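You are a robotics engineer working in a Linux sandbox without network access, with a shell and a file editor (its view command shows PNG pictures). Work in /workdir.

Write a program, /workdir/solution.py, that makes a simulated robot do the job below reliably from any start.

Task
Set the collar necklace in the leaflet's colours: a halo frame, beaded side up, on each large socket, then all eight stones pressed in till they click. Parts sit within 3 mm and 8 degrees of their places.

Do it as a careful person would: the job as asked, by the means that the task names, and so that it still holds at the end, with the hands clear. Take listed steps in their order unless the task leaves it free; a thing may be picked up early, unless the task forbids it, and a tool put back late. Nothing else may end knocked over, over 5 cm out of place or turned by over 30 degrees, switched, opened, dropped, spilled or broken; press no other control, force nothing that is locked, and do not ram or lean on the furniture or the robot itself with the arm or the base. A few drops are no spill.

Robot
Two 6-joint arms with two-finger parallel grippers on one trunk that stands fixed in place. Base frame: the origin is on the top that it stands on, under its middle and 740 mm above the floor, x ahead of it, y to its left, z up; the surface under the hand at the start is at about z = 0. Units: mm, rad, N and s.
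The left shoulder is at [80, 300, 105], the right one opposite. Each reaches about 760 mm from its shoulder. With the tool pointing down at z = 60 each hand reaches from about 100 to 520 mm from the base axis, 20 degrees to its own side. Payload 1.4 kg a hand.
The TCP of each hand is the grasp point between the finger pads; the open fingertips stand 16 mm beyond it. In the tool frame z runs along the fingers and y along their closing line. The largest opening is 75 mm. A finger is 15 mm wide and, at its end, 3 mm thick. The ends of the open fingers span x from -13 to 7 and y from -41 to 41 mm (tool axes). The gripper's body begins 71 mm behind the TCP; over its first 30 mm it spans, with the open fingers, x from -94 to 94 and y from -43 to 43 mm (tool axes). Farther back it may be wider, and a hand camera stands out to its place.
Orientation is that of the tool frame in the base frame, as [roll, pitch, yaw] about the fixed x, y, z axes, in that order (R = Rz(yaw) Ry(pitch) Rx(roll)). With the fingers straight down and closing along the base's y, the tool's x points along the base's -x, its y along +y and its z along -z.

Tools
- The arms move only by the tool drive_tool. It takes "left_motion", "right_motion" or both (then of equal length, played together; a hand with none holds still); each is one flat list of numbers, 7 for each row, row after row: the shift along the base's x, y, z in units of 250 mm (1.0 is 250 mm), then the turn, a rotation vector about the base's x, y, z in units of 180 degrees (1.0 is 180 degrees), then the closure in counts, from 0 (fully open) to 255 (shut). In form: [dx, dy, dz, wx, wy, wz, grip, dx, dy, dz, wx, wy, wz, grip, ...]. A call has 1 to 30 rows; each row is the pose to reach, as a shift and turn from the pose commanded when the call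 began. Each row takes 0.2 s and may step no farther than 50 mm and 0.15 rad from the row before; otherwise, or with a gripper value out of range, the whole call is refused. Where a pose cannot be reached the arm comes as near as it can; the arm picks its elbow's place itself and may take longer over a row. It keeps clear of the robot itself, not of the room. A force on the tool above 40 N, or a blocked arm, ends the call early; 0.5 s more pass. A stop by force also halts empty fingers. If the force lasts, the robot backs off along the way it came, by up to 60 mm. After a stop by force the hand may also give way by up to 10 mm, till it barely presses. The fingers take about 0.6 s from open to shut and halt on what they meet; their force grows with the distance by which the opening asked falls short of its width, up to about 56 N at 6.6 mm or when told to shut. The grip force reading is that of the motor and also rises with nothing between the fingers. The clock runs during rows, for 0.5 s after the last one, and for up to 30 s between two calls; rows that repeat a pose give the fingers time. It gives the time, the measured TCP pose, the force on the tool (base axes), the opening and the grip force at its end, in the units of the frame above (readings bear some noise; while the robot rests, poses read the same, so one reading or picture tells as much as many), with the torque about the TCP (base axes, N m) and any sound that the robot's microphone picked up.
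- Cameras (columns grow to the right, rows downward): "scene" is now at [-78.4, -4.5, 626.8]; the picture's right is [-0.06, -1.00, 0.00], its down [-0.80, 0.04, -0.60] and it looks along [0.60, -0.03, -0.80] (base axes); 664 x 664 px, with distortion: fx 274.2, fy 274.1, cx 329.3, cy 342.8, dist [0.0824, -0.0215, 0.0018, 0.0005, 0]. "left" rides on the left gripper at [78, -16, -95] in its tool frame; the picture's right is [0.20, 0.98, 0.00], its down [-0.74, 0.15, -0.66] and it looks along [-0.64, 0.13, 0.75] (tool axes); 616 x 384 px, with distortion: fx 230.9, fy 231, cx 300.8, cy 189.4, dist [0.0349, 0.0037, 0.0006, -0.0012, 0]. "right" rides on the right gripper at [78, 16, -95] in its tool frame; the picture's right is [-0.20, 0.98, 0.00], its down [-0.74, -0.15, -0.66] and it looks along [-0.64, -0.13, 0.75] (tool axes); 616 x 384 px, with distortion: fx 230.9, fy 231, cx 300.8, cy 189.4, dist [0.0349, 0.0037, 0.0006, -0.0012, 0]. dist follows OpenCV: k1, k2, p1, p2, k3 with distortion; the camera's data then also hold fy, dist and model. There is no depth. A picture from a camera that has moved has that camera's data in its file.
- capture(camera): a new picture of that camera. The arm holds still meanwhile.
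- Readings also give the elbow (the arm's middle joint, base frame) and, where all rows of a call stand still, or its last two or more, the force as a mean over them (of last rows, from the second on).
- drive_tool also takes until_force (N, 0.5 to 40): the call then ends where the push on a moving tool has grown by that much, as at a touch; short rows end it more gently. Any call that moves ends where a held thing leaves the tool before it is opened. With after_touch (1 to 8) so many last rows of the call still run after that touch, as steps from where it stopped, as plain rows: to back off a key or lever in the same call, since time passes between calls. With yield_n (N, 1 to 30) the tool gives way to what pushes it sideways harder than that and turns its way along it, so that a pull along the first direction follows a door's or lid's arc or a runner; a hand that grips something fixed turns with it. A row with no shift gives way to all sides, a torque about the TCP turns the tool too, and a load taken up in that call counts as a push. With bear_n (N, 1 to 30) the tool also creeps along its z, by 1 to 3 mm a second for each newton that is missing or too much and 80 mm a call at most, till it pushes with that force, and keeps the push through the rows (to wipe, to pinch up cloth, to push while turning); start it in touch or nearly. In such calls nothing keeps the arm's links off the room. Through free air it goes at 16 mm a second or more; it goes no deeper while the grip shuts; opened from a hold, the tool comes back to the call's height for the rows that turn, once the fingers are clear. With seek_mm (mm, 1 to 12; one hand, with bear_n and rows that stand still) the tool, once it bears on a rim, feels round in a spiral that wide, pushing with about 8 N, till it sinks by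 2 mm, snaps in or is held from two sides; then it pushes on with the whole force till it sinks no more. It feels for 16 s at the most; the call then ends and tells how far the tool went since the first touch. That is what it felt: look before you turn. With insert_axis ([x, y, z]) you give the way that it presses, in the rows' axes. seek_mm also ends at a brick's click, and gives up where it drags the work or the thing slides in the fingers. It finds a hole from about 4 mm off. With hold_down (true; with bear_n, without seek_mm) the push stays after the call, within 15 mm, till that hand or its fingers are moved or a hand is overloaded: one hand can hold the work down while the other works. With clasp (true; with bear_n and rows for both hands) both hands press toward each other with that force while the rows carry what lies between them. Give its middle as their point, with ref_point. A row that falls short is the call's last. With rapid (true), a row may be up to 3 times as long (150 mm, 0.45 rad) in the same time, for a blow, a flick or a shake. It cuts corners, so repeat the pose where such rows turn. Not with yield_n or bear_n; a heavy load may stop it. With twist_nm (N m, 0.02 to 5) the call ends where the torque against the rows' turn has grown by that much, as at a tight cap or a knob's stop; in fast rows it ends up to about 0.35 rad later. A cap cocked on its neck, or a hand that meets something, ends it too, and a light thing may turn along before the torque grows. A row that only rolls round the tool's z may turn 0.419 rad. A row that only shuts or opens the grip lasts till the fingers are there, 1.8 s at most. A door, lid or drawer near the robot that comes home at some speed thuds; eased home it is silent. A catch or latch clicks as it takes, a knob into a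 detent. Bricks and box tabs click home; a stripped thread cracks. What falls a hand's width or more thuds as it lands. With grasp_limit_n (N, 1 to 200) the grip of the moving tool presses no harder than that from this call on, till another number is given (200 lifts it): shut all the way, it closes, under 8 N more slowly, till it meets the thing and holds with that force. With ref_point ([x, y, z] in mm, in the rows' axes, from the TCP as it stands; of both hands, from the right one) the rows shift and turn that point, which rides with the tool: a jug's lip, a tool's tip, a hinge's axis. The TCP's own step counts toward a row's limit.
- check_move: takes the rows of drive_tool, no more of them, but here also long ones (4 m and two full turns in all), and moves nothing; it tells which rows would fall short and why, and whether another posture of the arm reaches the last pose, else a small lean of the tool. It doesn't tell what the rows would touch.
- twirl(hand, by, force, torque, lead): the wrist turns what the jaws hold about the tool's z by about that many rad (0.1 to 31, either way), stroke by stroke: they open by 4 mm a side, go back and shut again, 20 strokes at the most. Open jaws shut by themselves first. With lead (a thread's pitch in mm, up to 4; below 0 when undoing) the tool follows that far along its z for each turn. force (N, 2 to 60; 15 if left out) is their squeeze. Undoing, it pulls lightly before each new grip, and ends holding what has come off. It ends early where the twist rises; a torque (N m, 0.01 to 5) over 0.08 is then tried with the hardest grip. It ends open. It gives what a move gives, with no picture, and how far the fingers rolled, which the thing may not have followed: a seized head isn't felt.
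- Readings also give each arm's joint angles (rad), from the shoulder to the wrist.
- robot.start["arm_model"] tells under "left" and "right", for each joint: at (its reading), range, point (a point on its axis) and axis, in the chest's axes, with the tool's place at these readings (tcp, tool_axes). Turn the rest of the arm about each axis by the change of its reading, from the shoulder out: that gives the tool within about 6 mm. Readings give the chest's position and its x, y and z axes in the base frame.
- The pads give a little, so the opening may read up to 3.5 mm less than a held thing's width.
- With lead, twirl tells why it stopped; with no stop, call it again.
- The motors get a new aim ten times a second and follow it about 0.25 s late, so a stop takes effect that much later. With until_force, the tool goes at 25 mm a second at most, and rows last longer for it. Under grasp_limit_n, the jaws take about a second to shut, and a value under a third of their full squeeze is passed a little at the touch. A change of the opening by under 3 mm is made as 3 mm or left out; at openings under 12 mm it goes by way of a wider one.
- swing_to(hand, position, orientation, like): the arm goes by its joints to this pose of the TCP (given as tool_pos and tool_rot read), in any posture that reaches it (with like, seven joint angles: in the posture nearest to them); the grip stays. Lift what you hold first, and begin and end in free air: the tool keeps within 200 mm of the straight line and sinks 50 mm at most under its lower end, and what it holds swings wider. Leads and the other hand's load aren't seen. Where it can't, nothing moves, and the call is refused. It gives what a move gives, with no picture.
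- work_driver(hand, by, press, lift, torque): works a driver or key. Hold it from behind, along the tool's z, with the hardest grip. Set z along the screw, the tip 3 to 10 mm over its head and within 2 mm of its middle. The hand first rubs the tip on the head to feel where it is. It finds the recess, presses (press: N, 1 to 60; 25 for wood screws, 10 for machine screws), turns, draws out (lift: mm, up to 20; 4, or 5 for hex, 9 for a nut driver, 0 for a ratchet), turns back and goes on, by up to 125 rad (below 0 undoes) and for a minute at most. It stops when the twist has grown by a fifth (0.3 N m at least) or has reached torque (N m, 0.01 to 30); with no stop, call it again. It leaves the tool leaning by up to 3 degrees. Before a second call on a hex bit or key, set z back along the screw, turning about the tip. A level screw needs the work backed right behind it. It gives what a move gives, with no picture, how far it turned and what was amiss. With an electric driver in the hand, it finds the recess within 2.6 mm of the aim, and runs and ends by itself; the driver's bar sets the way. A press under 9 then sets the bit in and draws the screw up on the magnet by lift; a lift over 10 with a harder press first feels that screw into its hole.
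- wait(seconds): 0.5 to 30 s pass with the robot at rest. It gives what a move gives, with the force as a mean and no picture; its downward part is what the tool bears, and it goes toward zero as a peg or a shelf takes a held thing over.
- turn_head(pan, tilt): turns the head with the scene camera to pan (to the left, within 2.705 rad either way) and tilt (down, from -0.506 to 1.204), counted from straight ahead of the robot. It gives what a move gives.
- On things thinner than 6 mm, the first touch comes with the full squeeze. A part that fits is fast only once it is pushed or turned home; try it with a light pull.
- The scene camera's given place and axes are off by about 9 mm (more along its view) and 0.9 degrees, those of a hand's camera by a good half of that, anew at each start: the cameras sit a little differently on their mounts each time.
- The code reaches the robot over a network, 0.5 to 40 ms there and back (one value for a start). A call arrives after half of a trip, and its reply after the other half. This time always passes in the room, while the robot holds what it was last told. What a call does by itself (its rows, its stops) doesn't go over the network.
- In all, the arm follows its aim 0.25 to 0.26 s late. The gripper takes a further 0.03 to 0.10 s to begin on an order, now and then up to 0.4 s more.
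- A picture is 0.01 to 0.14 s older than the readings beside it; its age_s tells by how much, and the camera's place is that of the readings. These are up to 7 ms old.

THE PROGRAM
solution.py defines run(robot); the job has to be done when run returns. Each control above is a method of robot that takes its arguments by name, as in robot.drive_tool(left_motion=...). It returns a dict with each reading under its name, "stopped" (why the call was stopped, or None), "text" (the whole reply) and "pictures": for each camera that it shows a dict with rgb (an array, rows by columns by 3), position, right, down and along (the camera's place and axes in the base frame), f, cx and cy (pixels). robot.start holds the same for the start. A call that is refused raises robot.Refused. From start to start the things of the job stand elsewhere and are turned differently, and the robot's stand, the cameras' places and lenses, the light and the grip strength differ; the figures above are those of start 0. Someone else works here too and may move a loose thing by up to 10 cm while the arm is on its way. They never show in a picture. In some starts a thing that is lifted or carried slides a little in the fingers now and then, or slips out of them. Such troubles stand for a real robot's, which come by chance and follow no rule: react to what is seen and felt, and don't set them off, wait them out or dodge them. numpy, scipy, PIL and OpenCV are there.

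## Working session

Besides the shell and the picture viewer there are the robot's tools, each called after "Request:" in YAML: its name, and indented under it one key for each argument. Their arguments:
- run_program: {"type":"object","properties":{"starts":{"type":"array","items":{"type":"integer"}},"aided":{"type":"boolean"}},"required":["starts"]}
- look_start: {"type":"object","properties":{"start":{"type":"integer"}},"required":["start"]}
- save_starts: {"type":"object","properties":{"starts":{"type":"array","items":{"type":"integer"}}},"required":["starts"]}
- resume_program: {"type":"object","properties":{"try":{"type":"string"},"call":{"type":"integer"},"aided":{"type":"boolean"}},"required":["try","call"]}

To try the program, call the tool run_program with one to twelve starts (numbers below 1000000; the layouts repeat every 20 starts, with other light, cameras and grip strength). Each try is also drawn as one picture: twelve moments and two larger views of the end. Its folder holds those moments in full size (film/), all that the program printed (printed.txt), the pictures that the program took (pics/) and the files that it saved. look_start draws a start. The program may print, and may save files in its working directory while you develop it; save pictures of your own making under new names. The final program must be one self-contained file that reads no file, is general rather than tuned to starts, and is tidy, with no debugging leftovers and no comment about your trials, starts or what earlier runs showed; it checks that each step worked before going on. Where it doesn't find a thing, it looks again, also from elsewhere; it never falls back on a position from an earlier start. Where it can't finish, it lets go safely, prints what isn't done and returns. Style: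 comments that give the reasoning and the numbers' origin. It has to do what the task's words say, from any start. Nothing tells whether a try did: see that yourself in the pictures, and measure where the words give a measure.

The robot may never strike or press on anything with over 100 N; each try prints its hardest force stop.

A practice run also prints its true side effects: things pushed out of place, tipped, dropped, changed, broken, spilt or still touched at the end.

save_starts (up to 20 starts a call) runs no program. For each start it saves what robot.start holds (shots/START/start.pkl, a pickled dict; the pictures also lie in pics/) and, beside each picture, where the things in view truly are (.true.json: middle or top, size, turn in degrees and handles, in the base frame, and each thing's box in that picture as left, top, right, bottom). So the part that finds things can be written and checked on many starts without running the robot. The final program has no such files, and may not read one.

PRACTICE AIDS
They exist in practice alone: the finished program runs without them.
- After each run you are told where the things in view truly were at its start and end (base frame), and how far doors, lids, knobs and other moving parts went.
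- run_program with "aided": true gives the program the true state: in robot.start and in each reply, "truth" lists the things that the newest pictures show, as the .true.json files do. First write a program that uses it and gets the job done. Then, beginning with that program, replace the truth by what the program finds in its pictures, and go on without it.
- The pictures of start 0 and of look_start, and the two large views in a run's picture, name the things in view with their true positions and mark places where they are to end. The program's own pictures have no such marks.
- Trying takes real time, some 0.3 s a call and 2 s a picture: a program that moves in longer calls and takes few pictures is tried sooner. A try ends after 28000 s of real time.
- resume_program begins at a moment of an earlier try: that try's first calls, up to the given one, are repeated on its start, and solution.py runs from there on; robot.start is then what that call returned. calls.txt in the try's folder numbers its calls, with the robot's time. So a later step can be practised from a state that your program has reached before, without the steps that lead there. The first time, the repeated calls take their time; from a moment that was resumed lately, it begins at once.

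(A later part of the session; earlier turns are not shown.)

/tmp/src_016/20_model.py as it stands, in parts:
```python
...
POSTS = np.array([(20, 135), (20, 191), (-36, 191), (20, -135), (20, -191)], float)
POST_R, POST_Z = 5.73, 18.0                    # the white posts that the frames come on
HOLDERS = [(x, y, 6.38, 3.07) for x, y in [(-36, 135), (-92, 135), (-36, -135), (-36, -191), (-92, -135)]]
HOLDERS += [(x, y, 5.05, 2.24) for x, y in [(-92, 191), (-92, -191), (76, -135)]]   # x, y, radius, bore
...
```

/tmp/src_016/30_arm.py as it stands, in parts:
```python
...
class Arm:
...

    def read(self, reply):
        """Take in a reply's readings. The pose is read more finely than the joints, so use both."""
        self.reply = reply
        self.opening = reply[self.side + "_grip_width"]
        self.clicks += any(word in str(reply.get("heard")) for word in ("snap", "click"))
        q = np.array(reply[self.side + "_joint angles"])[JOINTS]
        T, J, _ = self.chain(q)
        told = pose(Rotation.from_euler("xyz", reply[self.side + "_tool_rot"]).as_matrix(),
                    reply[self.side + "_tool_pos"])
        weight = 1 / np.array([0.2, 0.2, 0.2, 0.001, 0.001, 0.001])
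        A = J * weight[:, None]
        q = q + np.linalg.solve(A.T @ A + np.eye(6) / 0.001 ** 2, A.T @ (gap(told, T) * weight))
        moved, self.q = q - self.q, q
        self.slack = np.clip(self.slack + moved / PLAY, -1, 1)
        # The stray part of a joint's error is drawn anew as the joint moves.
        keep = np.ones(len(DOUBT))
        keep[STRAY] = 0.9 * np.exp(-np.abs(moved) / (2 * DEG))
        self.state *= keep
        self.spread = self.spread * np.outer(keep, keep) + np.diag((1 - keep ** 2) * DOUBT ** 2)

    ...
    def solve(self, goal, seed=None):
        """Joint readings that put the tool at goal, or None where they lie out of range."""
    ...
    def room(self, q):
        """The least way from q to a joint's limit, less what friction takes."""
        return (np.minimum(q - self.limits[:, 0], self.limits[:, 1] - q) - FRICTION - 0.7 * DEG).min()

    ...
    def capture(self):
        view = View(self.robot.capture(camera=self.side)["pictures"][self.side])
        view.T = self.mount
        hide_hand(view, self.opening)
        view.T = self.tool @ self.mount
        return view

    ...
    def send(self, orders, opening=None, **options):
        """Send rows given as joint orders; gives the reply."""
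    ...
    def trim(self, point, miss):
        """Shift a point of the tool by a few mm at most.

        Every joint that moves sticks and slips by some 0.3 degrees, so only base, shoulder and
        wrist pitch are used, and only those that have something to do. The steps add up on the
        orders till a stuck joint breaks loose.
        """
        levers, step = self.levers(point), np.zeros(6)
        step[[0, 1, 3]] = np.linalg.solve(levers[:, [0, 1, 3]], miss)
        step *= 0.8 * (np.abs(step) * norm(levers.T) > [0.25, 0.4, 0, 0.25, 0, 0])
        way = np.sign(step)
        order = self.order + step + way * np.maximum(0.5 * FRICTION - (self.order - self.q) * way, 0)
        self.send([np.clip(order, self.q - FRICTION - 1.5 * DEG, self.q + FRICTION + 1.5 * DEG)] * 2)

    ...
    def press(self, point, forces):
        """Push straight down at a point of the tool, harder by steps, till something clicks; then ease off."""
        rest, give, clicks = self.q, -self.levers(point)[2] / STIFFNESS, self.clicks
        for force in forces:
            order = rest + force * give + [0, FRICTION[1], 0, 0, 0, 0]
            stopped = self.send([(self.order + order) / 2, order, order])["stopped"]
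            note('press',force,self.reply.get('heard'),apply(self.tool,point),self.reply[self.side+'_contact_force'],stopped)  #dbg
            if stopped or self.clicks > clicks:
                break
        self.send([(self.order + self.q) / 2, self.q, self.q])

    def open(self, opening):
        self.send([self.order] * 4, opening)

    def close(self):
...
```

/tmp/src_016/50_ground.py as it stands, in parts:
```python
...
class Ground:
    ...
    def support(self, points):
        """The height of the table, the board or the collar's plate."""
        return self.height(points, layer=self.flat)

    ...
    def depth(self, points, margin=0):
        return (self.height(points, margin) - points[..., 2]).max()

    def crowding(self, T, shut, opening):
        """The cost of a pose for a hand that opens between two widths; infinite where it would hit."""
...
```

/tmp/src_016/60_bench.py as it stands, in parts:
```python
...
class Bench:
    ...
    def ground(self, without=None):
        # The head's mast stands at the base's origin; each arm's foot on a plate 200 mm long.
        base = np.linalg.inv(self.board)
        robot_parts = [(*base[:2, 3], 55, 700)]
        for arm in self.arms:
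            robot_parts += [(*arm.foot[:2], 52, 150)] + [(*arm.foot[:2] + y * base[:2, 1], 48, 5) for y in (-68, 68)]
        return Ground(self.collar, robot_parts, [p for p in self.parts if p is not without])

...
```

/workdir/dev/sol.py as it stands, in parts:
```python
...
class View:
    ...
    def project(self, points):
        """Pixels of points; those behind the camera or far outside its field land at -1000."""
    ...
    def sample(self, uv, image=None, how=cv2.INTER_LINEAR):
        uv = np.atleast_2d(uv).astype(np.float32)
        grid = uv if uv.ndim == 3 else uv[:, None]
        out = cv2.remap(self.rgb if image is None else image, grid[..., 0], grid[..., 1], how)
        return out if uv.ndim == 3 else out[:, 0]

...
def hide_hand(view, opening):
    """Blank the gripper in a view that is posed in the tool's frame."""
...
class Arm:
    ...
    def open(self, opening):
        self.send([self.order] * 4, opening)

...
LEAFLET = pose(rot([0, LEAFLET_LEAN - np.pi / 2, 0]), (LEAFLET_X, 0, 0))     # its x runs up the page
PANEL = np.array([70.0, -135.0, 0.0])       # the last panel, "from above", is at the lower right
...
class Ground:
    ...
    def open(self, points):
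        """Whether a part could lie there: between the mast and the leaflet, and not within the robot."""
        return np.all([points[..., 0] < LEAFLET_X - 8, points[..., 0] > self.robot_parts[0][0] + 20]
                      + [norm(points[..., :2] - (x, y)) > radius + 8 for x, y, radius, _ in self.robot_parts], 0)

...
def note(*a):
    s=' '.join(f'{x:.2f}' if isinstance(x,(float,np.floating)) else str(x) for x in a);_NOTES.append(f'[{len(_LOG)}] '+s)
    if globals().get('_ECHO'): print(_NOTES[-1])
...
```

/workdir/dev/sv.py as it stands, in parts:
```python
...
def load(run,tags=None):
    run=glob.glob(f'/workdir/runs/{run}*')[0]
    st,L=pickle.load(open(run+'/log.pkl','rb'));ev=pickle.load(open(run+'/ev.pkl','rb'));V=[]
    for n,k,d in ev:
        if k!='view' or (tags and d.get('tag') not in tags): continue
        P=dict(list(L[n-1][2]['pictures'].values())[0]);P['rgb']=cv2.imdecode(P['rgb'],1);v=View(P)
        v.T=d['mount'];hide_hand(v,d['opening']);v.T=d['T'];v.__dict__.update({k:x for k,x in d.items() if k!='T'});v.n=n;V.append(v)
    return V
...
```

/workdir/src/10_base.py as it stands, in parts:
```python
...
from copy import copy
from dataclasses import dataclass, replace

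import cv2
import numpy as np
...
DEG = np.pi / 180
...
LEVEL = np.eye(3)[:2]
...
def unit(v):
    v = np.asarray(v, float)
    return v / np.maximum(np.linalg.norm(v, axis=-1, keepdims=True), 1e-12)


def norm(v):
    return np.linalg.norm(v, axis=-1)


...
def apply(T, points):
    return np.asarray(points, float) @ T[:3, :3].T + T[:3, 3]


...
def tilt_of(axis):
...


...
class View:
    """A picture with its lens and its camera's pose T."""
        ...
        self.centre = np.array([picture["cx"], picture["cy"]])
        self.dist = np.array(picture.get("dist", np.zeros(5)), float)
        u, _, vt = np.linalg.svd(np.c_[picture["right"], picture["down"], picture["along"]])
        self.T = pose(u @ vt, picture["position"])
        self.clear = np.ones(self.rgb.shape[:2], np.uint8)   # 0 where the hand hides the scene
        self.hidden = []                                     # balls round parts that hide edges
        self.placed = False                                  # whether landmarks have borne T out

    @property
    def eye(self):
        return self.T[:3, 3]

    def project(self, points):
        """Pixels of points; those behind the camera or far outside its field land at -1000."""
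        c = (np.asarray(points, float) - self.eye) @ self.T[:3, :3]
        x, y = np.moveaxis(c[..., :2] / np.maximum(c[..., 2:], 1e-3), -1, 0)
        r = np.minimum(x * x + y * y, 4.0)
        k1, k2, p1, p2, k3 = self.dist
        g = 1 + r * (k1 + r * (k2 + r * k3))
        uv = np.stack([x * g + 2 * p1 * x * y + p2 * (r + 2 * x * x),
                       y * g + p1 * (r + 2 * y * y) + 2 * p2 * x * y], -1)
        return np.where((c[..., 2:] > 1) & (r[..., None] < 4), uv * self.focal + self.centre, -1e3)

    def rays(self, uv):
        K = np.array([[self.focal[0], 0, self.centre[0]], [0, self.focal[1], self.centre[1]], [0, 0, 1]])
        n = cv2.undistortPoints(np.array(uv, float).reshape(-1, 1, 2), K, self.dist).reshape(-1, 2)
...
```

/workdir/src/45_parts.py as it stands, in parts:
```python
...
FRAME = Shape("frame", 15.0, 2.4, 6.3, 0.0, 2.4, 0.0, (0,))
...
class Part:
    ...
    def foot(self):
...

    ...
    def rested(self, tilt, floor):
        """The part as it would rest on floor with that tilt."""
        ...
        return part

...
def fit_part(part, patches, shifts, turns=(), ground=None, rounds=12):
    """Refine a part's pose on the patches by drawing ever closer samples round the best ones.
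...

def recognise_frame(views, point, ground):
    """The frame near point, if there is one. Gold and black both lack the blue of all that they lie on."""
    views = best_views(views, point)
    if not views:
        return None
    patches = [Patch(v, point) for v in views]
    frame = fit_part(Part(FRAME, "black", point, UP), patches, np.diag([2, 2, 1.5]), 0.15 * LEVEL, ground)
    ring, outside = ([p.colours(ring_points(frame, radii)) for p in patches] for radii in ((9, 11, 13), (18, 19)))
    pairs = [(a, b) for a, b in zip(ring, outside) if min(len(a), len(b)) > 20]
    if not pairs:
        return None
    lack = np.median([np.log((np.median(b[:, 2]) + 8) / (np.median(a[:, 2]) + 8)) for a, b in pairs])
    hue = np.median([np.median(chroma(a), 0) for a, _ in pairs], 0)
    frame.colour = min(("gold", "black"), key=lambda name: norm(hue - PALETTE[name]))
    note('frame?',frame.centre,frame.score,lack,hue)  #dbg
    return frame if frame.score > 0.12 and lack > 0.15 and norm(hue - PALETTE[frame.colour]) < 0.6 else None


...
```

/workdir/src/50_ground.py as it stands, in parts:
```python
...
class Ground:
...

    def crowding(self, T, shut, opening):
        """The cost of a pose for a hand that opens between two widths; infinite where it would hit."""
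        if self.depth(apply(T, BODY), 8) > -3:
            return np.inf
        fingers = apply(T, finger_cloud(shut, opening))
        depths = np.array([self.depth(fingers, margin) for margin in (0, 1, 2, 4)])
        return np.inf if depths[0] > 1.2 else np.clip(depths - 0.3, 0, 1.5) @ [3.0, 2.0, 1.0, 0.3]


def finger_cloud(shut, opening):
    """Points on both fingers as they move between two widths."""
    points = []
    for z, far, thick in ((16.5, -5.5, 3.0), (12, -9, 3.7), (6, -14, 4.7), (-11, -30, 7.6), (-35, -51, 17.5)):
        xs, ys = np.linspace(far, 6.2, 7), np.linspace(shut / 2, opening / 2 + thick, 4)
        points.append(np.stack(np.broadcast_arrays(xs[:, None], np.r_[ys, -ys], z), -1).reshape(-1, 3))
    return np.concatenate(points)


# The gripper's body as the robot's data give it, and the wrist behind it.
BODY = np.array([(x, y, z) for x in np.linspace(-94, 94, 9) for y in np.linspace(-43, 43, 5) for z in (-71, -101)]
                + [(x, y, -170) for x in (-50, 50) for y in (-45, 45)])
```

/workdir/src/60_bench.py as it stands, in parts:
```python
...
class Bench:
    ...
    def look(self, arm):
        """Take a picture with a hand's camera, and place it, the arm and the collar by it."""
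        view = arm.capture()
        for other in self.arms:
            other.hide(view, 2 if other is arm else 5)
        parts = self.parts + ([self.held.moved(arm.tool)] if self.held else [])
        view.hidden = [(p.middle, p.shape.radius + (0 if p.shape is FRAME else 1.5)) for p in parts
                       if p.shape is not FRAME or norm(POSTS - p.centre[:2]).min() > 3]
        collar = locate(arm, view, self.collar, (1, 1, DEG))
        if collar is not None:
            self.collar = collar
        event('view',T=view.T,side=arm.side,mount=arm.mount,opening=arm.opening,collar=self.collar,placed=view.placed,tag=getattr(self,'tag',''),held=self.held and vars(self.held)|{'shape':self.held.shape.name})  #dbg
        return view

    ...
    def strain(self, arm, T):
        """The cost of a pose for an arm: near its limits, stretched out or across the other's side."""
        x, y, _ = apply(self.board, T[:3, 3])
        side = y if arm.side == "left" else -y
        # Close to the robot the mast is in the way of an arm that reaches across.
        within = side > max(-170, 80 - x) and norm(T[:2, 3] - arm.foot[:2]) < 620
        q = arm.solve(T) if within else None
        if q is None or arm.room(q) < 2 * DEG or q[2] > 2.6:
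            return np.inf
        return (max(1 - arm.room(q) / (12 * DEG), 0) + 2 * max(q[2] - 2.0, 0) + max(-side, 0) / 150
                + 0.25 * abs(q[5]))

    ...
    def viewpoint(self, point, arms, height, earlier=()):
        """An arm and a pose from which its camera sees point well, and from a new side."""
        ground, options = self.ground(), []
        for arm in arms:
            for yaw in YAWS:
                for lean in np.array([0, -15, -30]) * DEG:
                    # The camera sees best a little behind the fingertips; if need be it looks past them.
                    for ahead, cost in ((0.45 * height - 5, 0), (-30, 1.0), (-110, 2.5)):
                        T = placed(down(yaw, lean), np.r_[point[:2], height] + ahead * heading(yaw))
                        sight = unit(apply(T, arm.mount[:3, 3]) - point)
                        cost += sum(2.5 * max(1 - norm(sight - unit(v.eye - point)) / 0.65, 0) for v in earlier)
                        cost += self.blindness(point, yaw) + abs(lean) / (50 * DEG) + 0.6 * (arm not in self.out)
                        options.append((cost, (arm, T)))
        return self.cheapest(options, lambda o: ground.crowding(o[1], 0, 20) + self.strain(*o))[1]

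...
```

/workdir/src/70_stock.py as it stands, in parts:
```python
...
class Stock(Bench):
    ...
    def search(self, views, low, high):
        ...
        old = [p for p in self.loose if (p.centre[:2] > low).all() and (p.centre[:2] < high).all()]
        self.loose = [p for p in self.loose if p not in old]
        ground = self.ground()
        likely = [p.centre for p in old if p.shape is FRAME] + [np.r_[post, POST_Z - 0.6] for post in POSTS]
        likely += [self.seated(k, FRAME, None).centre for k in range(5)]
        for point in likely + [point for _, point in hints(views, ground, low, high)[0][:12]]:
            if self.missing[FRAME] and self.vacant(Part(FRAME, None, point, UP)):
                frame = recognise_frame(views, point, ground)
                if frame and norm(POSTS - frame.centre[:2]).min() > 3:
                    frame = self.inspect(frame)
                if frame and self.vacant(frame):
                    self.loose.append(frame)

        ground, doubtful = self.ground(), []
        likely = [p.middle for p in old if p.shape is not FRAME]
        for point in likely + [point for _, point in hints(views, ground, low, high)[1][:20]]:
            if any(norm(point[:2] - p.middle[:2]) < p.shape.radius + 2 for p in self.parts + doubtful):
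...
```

```bash
cd /workdir; cat src/90_job.py dev/tail.py dev/build.py dev/world.py dev/mock.py dev/brief.py dev/calls.py dev/tr.py dev/pic.py; ls; ls tries 2>/dev/null | tail -30
```

```text
# ------------------------------------------------------------------- the job

class Job(Hands):

    def __init__(self, robot):
        super().__init__(robot)
        self.colours = None       # of the frames and of the stones, from the leaflet

    def in_the_way(self, stone):
        """Whether a stone lies where a frame that isn't yet set, or the fingers round it, must go."""
        return any(norm((stone.centre - self.socket(k))[:2]) < stone.shape.radius + (22 if k < 5 else 12)
                   for k in range(8) if k not in (self.frames if k < 5 else self.stones))

    def next_task(self):
        """The part to take next and its socket, which is None if it is only to be moved or turned over."""
        for part in self.loose:
            if part.shape is not FRAME and (part.colour is None or self.in_the_way(part)):
                return part, None
        frames, stones = self.colours
        wanted = [(k, colour) for k, colour in enumerate(frames) if k not in self.frames]
        wanted += [(k, colour) for k, colour in enumerate(stones)
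                   if k not in self.stones and (k >= 5 or k in self.frames)]
        # Parts of one colour go to their sockets without crossing over.
        costs = np.array([[norm(p.centre - self.socket(k)) ** 2 + 1e7 * (p.colour != colour) for p in self.loose]
                          for k, colour in wanted]).reshape(len(wanted), len(self.loose))
        for row, column in zip(*linear_sum_assignment(costs)):
            if costs[row, column] < 1e7:
                return self.loose[column], wanted[row][0]
        return None, None

    def handle(self, part, k):
        """Take a part one step on: to its socket if one grip does it, else upright to a handy spot."""
        self.last_seen = part.centre
        if part.shape is not FRAME or norm(POSTS - part.centre[:2]).min() > 3:
            found = self.inspect(part)
            self.loose.remove(part)
            if found is None:
                raise Trouble(f"the {part} isn't where it was")
            self.loose.append(found)
            if found.colour != part.colour:
                return
            part = found
        note('== handle',part,part.centre,tilt_of(part.axis)/DEG,'->',k)  #dbg
        if k is not None and tilt_of(part.axis) < 8 * DEG:
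            seats = {}

            def seating(arm, yaw, lean):
                if abs(lean) > (11 if part.shape is FRAME else 21) * DEG:
                    return np.inf
                if (arm, lean) not in seats:
                    axis = down(0, lean)[2]
                    held = replace(part, axis=axis, centre=TIP - [0, 0, 1] + axis * part.shape.rim / 2)
                    seats[arm, lean] = self.plan_seat(arm, held, k)[0]
                return seats[arm, lean]

            cost, grip = self.plan_grip(part, seating)
            if cost < 9:
                self.pick(part, grip)
                (self.seat_frame if part.shape is FRAME else self.seat_stone)(grip.arm, k)
                return

        def righting(arm, yaw, lean):
            left = abs((pitch_of(part.axis, yaw) - lean + np.pi) % (2 * np.pi) - np.pi)
            return left / (30 * DEG) + (3 + (left - MAX_LEAN) / (5 * DEG) if left > MAX_LEAN else 0)

        grip = self.plan_grip(part, righting)[1]
        if grip is None:
            raise Trouble(f"no hand can get at the {part}")
        self.pick(part, grip)
        self.set_down(grip.arm, 2 if k is None else k)

    def recover(self):
        """Free the hand: set down what it still holds, or else open it just a little, and lift it."""
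        for arm in self.out:
            arm.send([arm.q] * 2)
            if self.held:
                self.last_seen = apply(arm.tool, self.held.centre)
                try:
                    self.feel(arm)
                    self.set_down(arm, 2)
                except Trouble:
                    if self.held:
                        self.let_go(arm)

    def work(self):
        self.take_stock()
        self.colours = self.pattern()
        note(self.colours)  #dbg
        for _ in range(70):
            try:
                if self.missing:
                    self.take_stock(self.last_seen)
                part, k = self.next_task()
                if part is None:
                    break
                self.handle(part, k)
            except Trouble as trouble:
                print(f"Setback: {trouble}.")
                note('!! ',trouble)  #dbg
                self.setbacks += 1
                self.recover()
                if self.setbacks > 8:
                    break
        for arm in list(self.out):
            self.park(arm)
        print(self.frames, self.stones)


def run(robot):
    Job(robot).work()

import pickle as _pk, time as _tm, traceback as _tb
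np.set_printoptions(precision=2,suppress=True,linewidth=200)
_NOTES=[];_LOG=[];_EV=[]
def note(*a):
    s=' '.join(f'{x:.2f}' if isinstance(x,(float,np.floating)) else str(x) for x in a);_NOTES.append(f'[{len(_LOG)}] '+s)
    if globals().get('_ECHO'): print(_NOTES[-1])
def event(kind,**k):
    import copy
    _EV.append((len(_LOG),kind,copy.deepcopy(k)))
class _Spy:
    def __init__(s,r): s._r=r;s.start=r.start;s.Refused=r.Refused;s.truth=r.start.get('truth')
    def __getattr__(s,n):
        def f(**k):
            r=getattr(s._r,n)(**k);c=dict(r)
            if r.get('pictures'): c['pictures']={h:{**P,'rgb':cv2.imencode('.png',np.asarray(P['rgb']))[1]} for h,P in r['pictures'].items()}
            if r.get('truth'): s.truth=r['truth']
            _LOG.append((n,k,c));return r
        return f
_run=globals().get('run')
def run(robot):
    t=_tm.time()
    try: _run(_Spy(robot))
    except Exception: note(_tb.format_exc());print(_tb.format_exc()[-900:])
    finally:
        _pk.dump((robot.start,_LOG),open('log.pkl','wb'));open('notes.txt','w').write('\n'.join(_NOTES)+'\n');_pk.dump(_EV,open('ev.pkl','wb'))
        print('calls',len(_LOG),'real s',round(_tm.time()-t),'cpu',round(_tm.process_time()))
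import sys,glob,re
src=''.join(open(f).read() for f in sorted(glob.glob('/workdir/src/*.py')))
mode=sys.argv[1] if len(sys.argv)>1 else 'dev'
if mode=='final':
    src=''.join(l for l in src.splitlines(True) if not l.rstrip().endswith('#dbg'))
    open('/workdir/solution.py','w').write(src.rstrip()+'\n')
else:
    tail=open('/workdir/dev/tail.py').read()
    open('/workdir/dev/sol.py','w').write(src+tail)
    if mode!='lib': open('/workdir/solution.py','w').write(src+(open(mode).read() if mode!='dev' else '')+tail)
# logic test: kinematic mock + perception oracle.  usage: world.py layouts...
import sys;sys.path.insert(0,'/workdir/dev')
from mock import *
import sv,io,contextlib
class World(Mock):
    def __init__(s,l):
        super().__init__(l);s.parts=[];s.held=None;s.seat={};s.hits=[]
        T=true_parts(l)+[('white mini',np.array(p,float),0) for k,p in ((17,(24,-47,14)),(18,(84,48,14)),(13,(49,-7,14)),(0,(40,30,14)),(14,(100,150,14))) if k==l]
        rng=np.random.default_rng(l+int(sys.argv[0]=='x'))
        for n,c,t in T:
            if not any(w in n for w in('frame','snap','mini')): continue
            sh=sv.shape_of(n);ax=rot(heading(rng.uniform(0,6.3))*t*DEG)@UP
            s.parts.append(Part(sh,n.split()[0],c+ax*(.4 if sh is FRAME else 2.3 if sh is LARGE else 2.8),ax,.6))
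    def contact(s,a,q):
        if s.held and s.held[0] is a:
            for _ in range(3):
                T,_,J=a.true(q);p=s.held[1].moved(T);low=p.hull[:,2].min();d=norm((s.job.socket(slice(0,8))-p.foot)[:,:2])
                floor=s.G.support(p.centre)-(1.5 if tilt_of(p.axis)>.15 else .5)
                if d.min()<2 and p.shape is not FRAME:
                    floor=SOCKET_Z-2.6
                    if low<floor-12: s.heard='snap'
                if low<floor: q=q.copy();q[1]+=(floor-low)/J[2,1]
        return q
    def grip(s,a,w):
        if s.held and s.held[0] is a:
            r=s.held[1].shape.radius
            if w<2*r: return 2*r-2
            p=s.held[1].moved(a.tool);s.held=None;t=tilt_of(p.axis)/DEG
            if p.shape is not FRAME:
                t=0 if t<12 else 33 if t<75 else 90 if t<100 else 165;p.axis=unit(p.axis*[1,1,0]+1e-9)*np.sin(t*DEG)+np.cos(t*DEG)*UP
                p.centre=p.centre+(s.G.support(p.centre)-p.hull[:,2].min())*UP
            s.parts.append(p)
        elif w<1:
            for p in s.parts:
                if norm(p.middle-apply(a.tool,TIP))<5: s.parts.remove(p);h=p.moved(np.linalg.inv(a.tool));h.axis=unit(h.axis*[1,0,1]);s.held=a,h;return 2*p.shape.radius-2
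        return w
    def drive_tool(s,**k):
        r=super().drive_tool(**k)
        return r
def go(l,patch=None):
    m=World(l);install(m);fb=sol.__dict__.setdefault('_fb',sol.find_board);found=fb(m.start['pictures']['scene']);sol.find_board=lambda p:found
    def loc(arm,view,collar,doubt): view.placed=True;arm.spread=arm.spread*0+np.eye(30)*1e-9;return collar
    sol.locate=loc
    def rec(frame):
        def f(views,point,ground):
            if not best_views(views,point): return None
            for p in m.parts:
                if (p.shape is FRAME)==frame and norm(p.middle[:2]-point[:2])<8: return replace(p,colour=p.colour if p.axis[2]>-.3 else None)
        return f
    sol.recognise_frame,sol.recognise_stone=rec(True),rec(False)
    sol.hints=lambda v,g,lo,hi:[[(1,p.middle) for p in m.parts if (p.shape is FRAME)==f and (p.centre[:2]>lo).all() and (p.centre[:2]<hi).all()] for f in(True,False)]
    sol.fit_part=lambda part,*a,**k:replace(part,score=.6)
    sol.Patch=lambda *a:None;sol.Arm.press=lambda s,*a:setattr(s,'clicks',s.clicks+1)
    sol.read_leaflet=lambda v:(['gold','black']*2+['gold'],'teal pink purple pink teal white red white'.split())
    sol._NOTES.clear();sol._EV.clear();j=m.job=sol.Job(m);m.G=Ground(found[2],[]);t=time.time();out=io.StringIO()
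    if patch: patch(m,j)
    with contextlib.redirect_stdout(out): j.work()
    N=sol._NOTES;open(f'/tmp/notes{l}.txt','w').write('\n'.join(N))
    g=[n.split() for n in N if '] grip' in n];d=[n for n in N if '] down' in n]
    print(l,'calls',m.calls,'cpu %.0f'%(time.time()-t),len(j.frames),len(j.stones),'restages',len(d),'grip costs',' '.join(x[[i for i,w in enumerate(x) if w in('frame','stone')][0]+1][:3] for x in g),'|',' '.join(x for x in out.getvalue().splitlines() if not x.startswith('{'))[:500],flush=True)
if __name__=='__main__':
    for l in sys.argv[1:]:
        try: go(int(l))
        except Exception:
            import traceback;print(l,traceback.format_exc()[-700:]);open(f'/tmp/notes{l}.txt','w').write('\n'.join(sol._NOTES))
# kinematics-only stand-in for the robot: blank pictures, exact joints
import sys;sys.path.insert(0,'/workdir/dev')
import sol,pickle,json,glob,copy,time
from sol import *
from old import truth as true_parts
class Mock:
    class Refused(Exception): pass
    def __init__(s,layout):
        s.start=pickle.load(open(f'/workdir/shots/{layout}/start.pkl','rb'));s.layout=layout
        T={}
        for f in glob.glob(f'/workdir/shots/{layout}/pics/*.true.json'):
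            for t in json.load(open(f))['things']: T[(t['name'],tuple(t['centre']))]=t
        s.start['truth']=list(T.values());s.calls=0;s.arms={};s.t=0;s.heard=None
        s.state={k:v for k,v in s.start.items() if k not in('pictures','truth','arm_model')}
    def bind(s,arm): s.arms[arm.side]=arm;arm.mock_order=arm.order.copy();arm.mock_q=arm.q.copy()
    def contact(s,a,q): return q
    def grip(s,a,w): return w
    def drive_tool(s,**k):
        s.calls+=1;s.heard=None
        for h,a in s.arms.items():
            rows=k.get(h+'_motion')
            if rows is None: continue
            rows=np.reshape(rows,(-1,7));assert 1<=len(rows)<=30,len(rows);s.t+=.2*len(rows)+.5
            T0=a.chain(a.mock_order)[0];q=a.mock_order.copy();last=T0
            for r in rows:
                G=nudge(T0,np.r_[r[:3]*250,r[3:6]*np.pi]);d=gap(G,last);assert norm(d[:3])<=50 and norm(d[3:])<=.15,d;last=G
                for _ in range(6):
                    T,J,_=a.chain(q);q=q+np.linalg.lstsq(J,gap(G,T),rcond=None)[0]
                if (q<a.limits[:,0]).any() or (q>a.limits[:,1]).any(): print('LIMIT',h,q/DEG)
                a.mock_q=s.contact(a,np.clip(a.mock_q,q-FRICTION,q+FRICTION))
            a.mock_order=q;T=a.chain(a.mock_q)[0]
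            s.state[h+'_tool_pos']=T[:3,3];s.state[h+'_tool_rot']=Rotation.from_matrix(T[:3,:3]).as_euler('xyz');s.state[h+'_joint angles']=np.insert(a.mock_q,2,0)
            s.state[h+'_grip_width']=s.grip(a,75*(1-rows[-1,6]/255))
        return {**s.state,'stopped':None,**({'heard':s.heard} if s.heard else {})}
    def capture(s,camera):
        s.calls+=1;return {'pictures':{camera:s.start['pictures'][camera]}}
def install(m):
    init=sol.Arm.__dict__.get('_init') or sol.Arm.__init__;sol.Arm._init=init
    def f(self,*a): init(self,*a);m.bind(self)
    sol.Arm.__init__=f
    def loc(arm,view,collar,doubt): view.placed=True;return collar
    sol.locate=loc
# brief.py RUN : one line per handled part
import sys,glob,re
for run in sorted(glob.glob(f'/workdir/runs/{sys.argv[1]}*')):
    print('##',run.split('/')[-1]);line=''
    for n in open(run+'/notes.txt'):
        n=re.sub(r'\s+',' ',n.strip()).replace('[ ','[').replace(' ]',']');m=re.match(r'\[(\d+)\] (.*)',n)
        if not m: continue
        i,t=m.groups()
        if t.startswith('== '): print(line);line=f'{i} '+t[10:].replace(' stone','').replace(' large','L').replace(' mini','M');g=0
        elif t.startswith('grip'): line+=' g'+t[t.rfind(' ',0,t.find('(')-1):].replace("'",'').replace(' ','')
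        elif t.startswith('gauge'):
            g+=1
            if g==1: line+=' h'+t[6:t.find(']')+1]
            else:
                d=[float(x) for x in re.findall(r'\[(.*?)\]',t)[1].split()]
                if max(map(abs,d))>.5: line+=f' SL{i}{d[:2]}'
        elif t.startswith('stud down') or t.startswith('frame down') or t.startswith('top down'): line+=f' {t[0]}{i}'+t[t.find('['):]
        elif t.startswith('press'):
            if 'snap' in t: line+=' SNAP'+t.split()[1]
        elif t.startswith('down'): line+=' SET'+t[4:]
        elif t.startswith('!!'): line+=f' !!{i}'+t[2:]
        elif t.startswith('Trace'): line+=' TRACEBACK'
    print(line)
# calls.py RUN a b : readings of calls a..b
import sys,glob,pickle,numpy as np
np.set_printoptions(precision=1,suppress=True,linewidth=200)
run=glob.glob(f'/workdir/runs/{sys.argv[1]}*')[0];st,L=pickle.load(open(run+'/log.pkl','rb'))
for i in range(int(sys.argv[2]),int(sys.argv[3])+1):
    n,k,r=L[i-1]
    if n!='drive_tool': print(i,n,k);continue
    s='left' if 'left_motion' in k else 'right';m=np.array(k[s+'_motion']).reshape(-1,7)
    print(i,s,len(m),m[-1,:3]*250,m[-1,3:6]*180,int(m[-1,6]),'pos',np.array(r[s+'_tool_pos']),'F',np.array(r[s+'_contact_force']),'q',np.degrees(r[s+'_joint angles'])[[0,1,3,4,5,6]],'w',r[s+'_grip_width'],r.get('heard') or '',(r['stopped'] or '')[:40])
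# tr.py RUN name a b : truth changes of a thing, compact
import sys,pickle,glob
run=glob.glob(f'/workdir/runs/{sys.argv[1]}*')[0];st,L=pickle.load(open(run+'/log.pkl','rb'));last=None;out=[]
for i,(n,k,r) in enumerate(L):
    if not int(sys.argv[3])<=i+1<=int(sys.argv[4]): continue
    c=[(tuple(int(x) for x in t['centre']),t['tilt']) for t in r.get('truth') or [] if sys.argv[2] in t['name']]
    new=[x for x in c if x not in (last or [])]
    if new: out.append(f'{i+1}:'+' '.join(f'{x[0]}{x[1]}°'.replace(' ','') for x in new))
    last=(last or [])[-6:]+new
print(' | '.join(out))
# pic.py run mode idx...   mode: full | tip ; index = number of calls done (nearest capture at or before)
import sys,pickle,cv2,numpy as np,glob
run=glob.glob(f'/workdir/runs/{sys.argv[1]}*')[0];st,L=pickle.load(open(run+'/log.pkl','rb'));mode=sys.argv[2];o=[]
for a in sys.argv[3:]:
    i=int(a)
    while i>0 and L[i-1][0]!='capture': i-=1
    h,P=list(L[i-1][2]['pictures'].items())[0];im=cv2.imdecode(P['rgb'],1)[...,::-1]
    if h!='scene': im=im[::-1,::-1]
    else: im=cv2.resize(im[200:584,24:640],(616,384))
    if mode=='tip': im=cv2.resize(im[140:290,240:390],(300,300),interpolation=cv2.INTER_CUBIC)
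    im=np.ascontiguousarray(im);cv2.putText(im,f'{i} {h}',(3,14),0,.5,(0,255,255),1);o.append(im)
n=min(len(o),5 if mode=='tip' else 3 if len(o)>4 else 2)
while len(o)%n: o.append(o[0]*0)
cv2.imwrite('/tmp/a.png',np.vstack([np.hstack(o[i:i+n]) for i in range(0,len(o),n)]))
data
dev
pics
runs
shots
solution.py
src
start0
```

```bash
cd /workdir; python3 - <<'E'
import pickle,glob
run=glob.glob('runs/016*')[0];st,L=pickle.load(open(run+'/log.pkl','rb'))
print([k for k in next(r for n,k,r in L if n=='capture')])
print(st['arm_model']['left']['range'])
print(set(str(r.get('heard')) for n,k,r in L))
E
cat dev/bm.py dev/data.py dev/mkdata.py; ls runs data
```

```text
['stopped', 'text', 'taken', 'truth', 'pictures']
[[-2.58309, 3.01942], [-1.53589, 2.05949], [0.0, 0.0], [0.03491, 3.05433], [-1.53589, 1.53589], [0.03491, 3.10669], [-2.05949, 2.05949]]
{'snap', 'None'}
import sys,glob,pickle;sys.path.insert(0,'/workdir/dev')
import os;os.environ['OMP_NUM_THREADS']=os.environ['OPENBLAS_NUM_THREADS']='1'
from sv import *
from multiprocessing import Pool
cv2.setNumThreads(1)
def view(d):
    P=dict(d['P']);P['rgb']=cv2.imdecode(P['rgb'],1);v=View(P);v.T=d['mount'];hide_hand(v,d['opening']);v.T=d['T']
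    v.__dict__.update({k:x for k,x in d.items() if k not in('T','P')});return v
def cases(pat='',kind=None):
    for f in sorted(glob.glob(f'/workdir/data/{pat}*.pkl')):
        for c in pickle.load(open(f,'rb')):
            if not kind or c['kind']==kind: c['run']=f.split('/')[-1][:-4].replace('_start','.');yield c
def ground_of(v): return Ground(v.collar,[(-400,0,50,700)],[Part(FRAME,'gold',c+1.0*UP,UP) for n,c,t in v.truth if 'halo' in n])
def inspect_case(c):
    vs=[view(d) for d in c['views']];g=ground_of(vs[-1]);s=recognise_stone(vs,c['point']-2.35*UP,g);S=[]
    if s and c['truth']:
        for d in c['sights']:
            v=view(d);t=[x for x in v.truth if x[0]==c['truth'][0] and norm(x[1]-c['truth'][1])<2.5]
            P=Patch(v,s.middle);f=fit_part(s,[P],P.shifts((1.5,1.5,.5)),rounds=8);side=unit(v.T[:3,0]*[1,1,0])
            S.append((v.n,bool(t),f.score,(f.centre-s.centre)@np.cross(UP,side),(f.centre-s.centre)@side))
    return dict(run=c['run'],n=c['n'],truth=c['truth'],stone=s and vars(s)|{'shape':s.shape.name},sights=S)
def report(R):
    err={};sc={};sg={}
    for r in R:
        s,t=r['stone'],r['truth'];tag=f"{r['run']} {r['n']}"
        if t is None:
            if s and s['score']>.15: print('FALSE',tag,s['shape'],s['colour'],round(s['score'],2),s['centre'])
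            continue
        col=t[0].split()[0];kind=col+(' over' if t[2]>120 else ' side' if t[2]>70 else '')
        if not s: print('NONE',tag,t);continue
        tilt=tilt_of(s['axis'])/DEG
        bad=('mini' in t[0])!=('mini' in s['shape']) or s['colour'] not in((col,) if t[2]<80 else (col,None)) or abs(tilt-t[2])>12 or s['score']<.25
        if bad: print('BAD',tag,t[0],t[2],'->',s['shape'],s['colour'],round(tilt),round(s['score'],2))
        err.setdefault(kind,[]).append(tilt-t[2]);sc.setdefault(kind,[]).append(s['score'])
        for n,ok,score,a,b in r['sights']:
            if ok: sg.setdefault(kind,[]).append((score,a,b))
            if ok!=(score>.1): print('SIGHT',tag,n,kind,ok,round(score,2),round(a,1),round(b,1))
    for k in sorted(err):
        G=np.array(sg.get(k,[(0,0,0)]))
        print(f'{k:12s} n {len(err[k]):3d} tilt rms {np.sqrt(np.mean(np.clip(err[k],-15,15)**2)):.1f} score min {min(sc[k]):.2f} med {np.median(sc[k]):.2f} | sight n {len(G):3d} min {G[:,0].min():.2f} med {np.median(G[:,0]):.2f} along {G[:,1].mean():.2f}±{G[:,1].std():.2f} side {G[:,2].mean():.2f}±{G[:,2].std():.2f}')
if __name__=='__main__':
    with Pool(2) as p: R=p.map(inspect_case,list(cases(sys.argv[1] if len(sys.argv)>1 else '','inspect')),chunksize=2)
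    report(R)
# close-view groups with truth, cached
import sys;sys.path.insert(0,'/workdir/dev')
from sv import *
import os
def board_of(L):
    for n,k,r in L:
        for t in r.get('truth') or []:
            if 'board' in t['name']: return t
def groups(run,tags=('close',)):
    """(run, views, truth name, truth centre in board frame, tilt) for each run of views with one tag"""
    d=glob.glob(f'/workdir/runs/{run}*')[0];st,L=pickle.load(open(d+'/log.pkl','rb'));V=load(run)
    b=board_of([(0,0,st)]+L);B=np.linalg.inv(flat_pose(b['centre'][0],b['centre'][1],np.radians(b['yaw']+90)))
    for v in V: v.truth=[(t['name'],apply(B,t['centre']),t['tilt']) for t in L[v.n-1][2]['truth'] if 'snap' in t['name'] or 'halo' in t['name']]
    return V
# mkdata.py RUN... : cut inspect / sight / gauge cases out of aided runs -> /workdir/data/RUN.pkl
import sys,glob,pickle,re,os;sys.path.insert(0,'/workdir/dev')
from sol import *
os.makedirs('/workdir/data',exist_ok=True)
def vec(s): return np.array([float(x) for x in re.findall(r'-?\d+\.?\d*(?:e-?\d+)?',s)])
for pat in sys.argv[1:]:
  for d in sorted(glob.glob(f'/workdir/runs/{pat}*')):
    st,L=pickle.load(open(d+'/log.pkl','rb'));ev=pickle.load(open(d+'/ev.pkl','rb'))
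    if not st.get('truth'): continue
    b=[t for r in [st]+[x[2] for x in L] for t in r.get('truth') or [] if 'board' in t['name']][0]
    B=np.linalg.inv(flat_pose(b['centre'][0],b['centre'][1],np.radians(b['yaw']+90)));V={}
    for n,k,e in ev:
        if k=='view' and e.get('tag') not in('survey','leaflet'):
            V[n]=dict(e,n=n,P=list(L[n-1][2]['pictures'].values())[0],truth=[(t['name'],apply(B,t['centre']),t['tilt']) for t in L[n-1][2]['truth'] if 'snap' in t['name'] or 'halo' in t['name']])
    cases=[];cur=None
    for line in open(d+'/notes.txt'):
        m=re.match(r'\[(\d+)\] (\S+) (.*)',line)
        if not m: continue
        n,kind,rest=int(m[1]),m[2],m[3]
        if kind=='inspect' and n in V:
            p=vec(rest[rest.find('['):rest.find(']')]);vs=[V[k] for k in V if n-14<k<=n and V[k]['tag']=='close'][-3:]
            t=[x for v in vs for x in v['truth'] if 'snap' in x[0] and norm((x[1]-p)[:2])<9]
            cur=dict(kind='inspect',n=n,point=p,views=vs,truth=t[-1] if t else None,sights=[]);cases.append(cur)
        elif kind=='==' and 'frame' in rest:
            cur=dict(kind='frame',n=n,point=vec(rest[rest.find('['):rest.find(']')]),colour=rest.split()[1],sights=[]);cases.append(cur)
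        elif kind=='sight' and n in V and cur and V[n]['tag']=='pick': cur['sights'].append(V[n])
        elif kind=='gauge' and n in V:
            if not cases or cases[-1]['kind']!='gauge': cases.append(dict(kind='gauge',n=n,views=[]))
            cases[-1]['views'].append(V[n])
    name=d.split('/')[-1];pickle.dump(cases,open(f'/workdir/data/{name}.pkl','wb'));print(name,Counter(c['kind'] for c in cases))
data:
014_start7.pkl
015_start7.pkl
016_start10.pkl
016_start16.pkl
016_start18.pkl
016_start4.pkl

runs:
002_start1
003_start0
004_start13
004_start5
004_start8
005_start27
005_start47
005_start7
006_start7
007_start7
008_start7
009_start110
009_start115
009_start116
009_start117
009_start118
009_start119
010_start124
010_start130
010_start135
010_start136
010_start137
010_start139
011_start130
011_start135
011_start136
011_start137
011_start139
012_start13
012_start7
013_start5
013_start7
014_start7
015_start7
016_start10
016_start16
016_start18
016_start4
017_start7
018_start7
```

```bash
cd /workdir; python3 - <<'E'
import re
def sub(f,a,b,n=1):
    s=open(f).read();assert s.count(a)>=1,(f,a);assert n==0 or s.count(a)==n,(f,a,s.count(a));open(f,'w').write(s.replace(a,b))
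# ---- ground
f='src/50_ground.py';s=open(f).read();i=s.index('    def crowding(')
s=s[:i]+'''    def crowding(self, T, shut, opening):
        """The cost of a pose for a hand that opens between two widths; infinite where it would hit."""
        # The hand's lean is good to about a degree, which is 2 mm at its body.
        body = apply(T, BODY)
        if self.depth(body, 6) > -3:
            return np.inf
        fingers = apply(T, finger_cloud(shut, opening))
        depths = np.array([self.depth(fingers, margin) for margin in (0, 1, 2, 4)])
        if depths[0] > 1.2:
            return np.inf
        return np.clip(depths - 0.3, 0, 1.5) @ [3.0, 2.0, 1.0, 0.3] + 0.2 * np.clip(self.depth(body, 12) + 9, 0, 10)


@lru_cache(maxsize=None)
def finger_cloud(shut, opening):
    """Points on both fingers as they move between two widths. They widen away from the camera."""
    points = []
    for z in np.r_[16.5, 14.4, 12, 9, 6:-58:-5]:
        far = np.interp(z, (-57, 14.4, 16.5), (-100, -6.4, -5.5))
        thick = np.interp(z, (-57, -35, -11, 16.5), (25, 17.5, 7.6, 3.0))
        xs, ys = np.linspace(far, 6.2, 7), np.linspace(shut / 2, opening / 2 + thick, 4)
        points.append(np.stack(np.broadcast_arrays(xs[:, None], np.r_[ys, -ys], z), -1).reshape(-1, 3))
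    return np.concatenate(points)


# The gripper's body, its camera and the wrist, as tool x, half width and z. The sizes are the
# robot's data; the two lowest corners were measured by leaning the hand till it met the table.
BODY = np.array([(x, y, z) for x, half, z in ((-100, 43, -57), (-80, 43, -60), (-40, 43, -71), (20, 43, -71),
                                              (55, 30, -80), (88, 30, -85), (94, 30, -97), (-94, 43, -101),
                                              (-50, 45, -170), (50, 45, -170))
                 for y in np.linspace(-half, half, 7)])
'''
open(f,'w').write(s)
sub('src/10_base.py','from dataclasses import dataclass, replace\n','from dataclasses import dataclass, replace\nfrom functools import lru_cache\n')
# ---- arm
f='src/30_arm.py'
sub(f,'''    def read(self, reply):''','''    @property
    def load(self):
        """The upward force on the tool; up to 13 N of it may be the joints' friction."""
        return self.reply[self.side + "_contact_force"][2]

    def listen(self, reply):
        self.clicks += any(word in str(reply.get("heard")) for word in ("snap", "click"))
        return reply

    def read(self, reply):''')
sub(f,'''        self.reply = reply
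        self.opening = reply[self.side + "_grip_width"]
        self.clicks += any(word in str(reply.get("heard")) for word in ("snap", "click"))
''','''        self.reply = self.listen(reply)
        self.opening = reply[self.side + "_grip_width"]
''')
sub(f,'View(self.robot.capture(camera=self.side)["pictures"][self.side])','View(self.listen(self.robot.capture(camera=self.side))["pictures"][self.side])')
sub(f,'''        Every joint that moves sticks and slips by some 0.3 degrees, so only base, shoulder and
        wrist pitch are used, and only those that have something to do. The steps add up on the
        orders till a stuck joint breaks loose.
        """
        levers, step = self.levers(point), np.zeros(6)
        step[[0, 1, 3]] = np.linalg.solve(levers[:, [0, 1, 3]], miss)
        step *= 0.8 * (np.abs(step) * norm(levers.T) > [0.25, 0.4, 0, 0.25, 0, 0])
''','''        Every joint that moves sticks and slips by some 0.3 degrees, so only base, shoulder and
        wrist pitch are used, and only those that have something to do. The steps add up on the
        orders till a stuck joint breaks loose. Near the arm's foot shoulder and wrist move the
        point much the same way; there the elbow stands in for the shoulder.
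        """
        levers, step = self.levers(point), np.zeros(6)
        joints = [0, 1, 3] if abs(np.linalg.det(unit(levers.T[[0, 1, 3]]))) > 0.45 else [0, 2, 3]
        step[joints] = np.linalg.solve(levers[:, joints], miss)
        step *= 0.8 * (np.abs(step) * norm(levers.T) > [0.25, 0.4, 0.25, 0.25, 0, 0])
''')
sub(f,'''        self.send([(self.order + self.q) / 2, self.q, self.q])

    def open(self, opening):
        self.send([self.order] * 4, opening)
''','''        self.relax()

    def relax(self):
        """Stop pushing on whatever the tool has met."""
        self.send([(self.order + self.q) / 2, self.q, self.q])

    def set_fingers(self, opening):
        self.send([self.order] * 4, opening, grasp_limit_n=200)

    def release(self, opening):
        """Ease the squeeze before the fingers open, or the pads may flick the part away."""
        self.send([self.order] * 4, grasp_limit_n=3)
        note('eased',self.opening,self.reply[self.side+'_gripper_force'])  #dbg
        self.send([self.order] * 5, opening)
''')
# ---- model
sub('src/20_model.py','''POST_R, POST_Z = 5.73, 18.0                    # the white posts that the frames come on
''','''POST_R, POST_Z, POST_SEAT = 5.73, 18.0, 15.1   # the white posts that the frames come on
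''')
# ---- parts
sub('src/45_parts.py','''    ring, outside = (''','''    # What a level frame rests on tells its height better than the pictures.
    floor = POST_SEAT if on_post(frame) else ground.support(frame.hull).max()
    if tilt_of(frame.axis) < 9 * DEG and abs(frame.foot[2] - floor) < 1.8:
        frame = fit_part(frame.rested(0, floor), patches, LEVEL, rounds=7)
    ring, outside = (''')
sub('src/45_parts.py','''def recognise_frame(''','''def on_post(part):
    return part.shape is FRAME and norm(POSTS - part.centre[:2]).min() < 3


def recognise_frame(''')
sub('src/60_bench.py','''for p in parts
                       if p.shape is not FRAME or norm(POSTS - p.centre[:2]).min() > 3]''','''for p in parts if not on_post(p)]''')
sub('src/70_stock.py','if frame and norm(POSTS - frame.centre[:2]).min() > 3:','if frame and not on_post(frame):')
sub('src/60_bench.py','for lean in np.array([0, -15, -30]) * DEG:','for lean in np.array([0, -15, -30, 20]) * DEG:')
sub('src/60_bench.py','arm.room(q) < 2 * DEG or q[2] > 2.6:','arm.room(q) < 2 * DEG or q[2] > 2.7:')
E
python3 - <<'E'
import pickle,glob,sys
sys.path.insert(0,'/workdir/dev')
import cv2,numpy as np
o=[]
for d in sorted(glob.glob('/workdir/runs/*')):
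    try: ev=pickle.load(open(d+'/ev.pkl','rb'))
    except Exception: continue
    n=[n for n,k,e in ev if k=='view' and e.get('tag')=='leaflet']
    if n: print(d.split('/')[-1],n)
E
```

```text
009_start110 [43, 45, 47]
009_start115 [46, 48, 50]
009_start116 [48, 50, 52]
009_start117 [47, 49, 51]
009_start118 [46, 48, 50]
009_start119 [47, 49, 51]
015_start7 [61]
016_start10 [70]
016_start16 [69]
016_start18 [71, 73, 75, 77]
016_start4 [61]
```

```bash
cd /workdir; python3 dev/build.py lib; cat > dev/lf.py <<'E'
import sys,pickle,glob;sys.path.insert(0,'/workdir/dev')
from sol import *
import sol
def leaflets(pat=''):
    for d in sorted(glob.glob(f'/workdir/runs/{pat}*')):
        try: ev=pickle.load(open(d+'/ev.pkl','rb'))
        except Exception: continue
        E=[(n,e) for n,k,e in ev if k=='view' and e.get('tag')=='leaflet']
        if not E: continue
        st,L=pickle.load(open(d+'/log.pkl','rb'))
        for n,e in E:
            P=dict(list(L[n-1][2]['pictures'].values())[0]);P['rgb']=cv2.imdecode(P['rgb'],1);v=View(P);v.T=e['mount'];hide_hand(v,e['opening']);v.T=e['T']
            yield d.split('/')[-1],n,v
if __name__=='__main__':
    o=[];seen=set()
    for r,n,v in leaflets():
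        if r in seen and '18' not in r[-2:]: continue
        seen.add(r)
        xs,ys=(c+np.arange(-55,55,.5) for c in PANEL[:2]);page=np.stack(np.broadcast_arrays(xs[:,None],ys[None],0.),-1)
        im=np.ascontiguousarray(v.sample(v.project(apply(LEAFLET,page)))[::-1,::-1,::-1].astype(np.uint8));cv2.putText(im,f'{r[9:]} {n}',(3,14),0,.5,(255,0,0),1);o.append(im)
    while len(o)%6:o.append(o[0]*0)
    cv2.imwrite('/tmp/a.png',np.vstack([np.hstack(o[i:i+6]) for i in range(0,len(o),6)]))
E
python3 dev/lf.py
```

```text
(no output)
```

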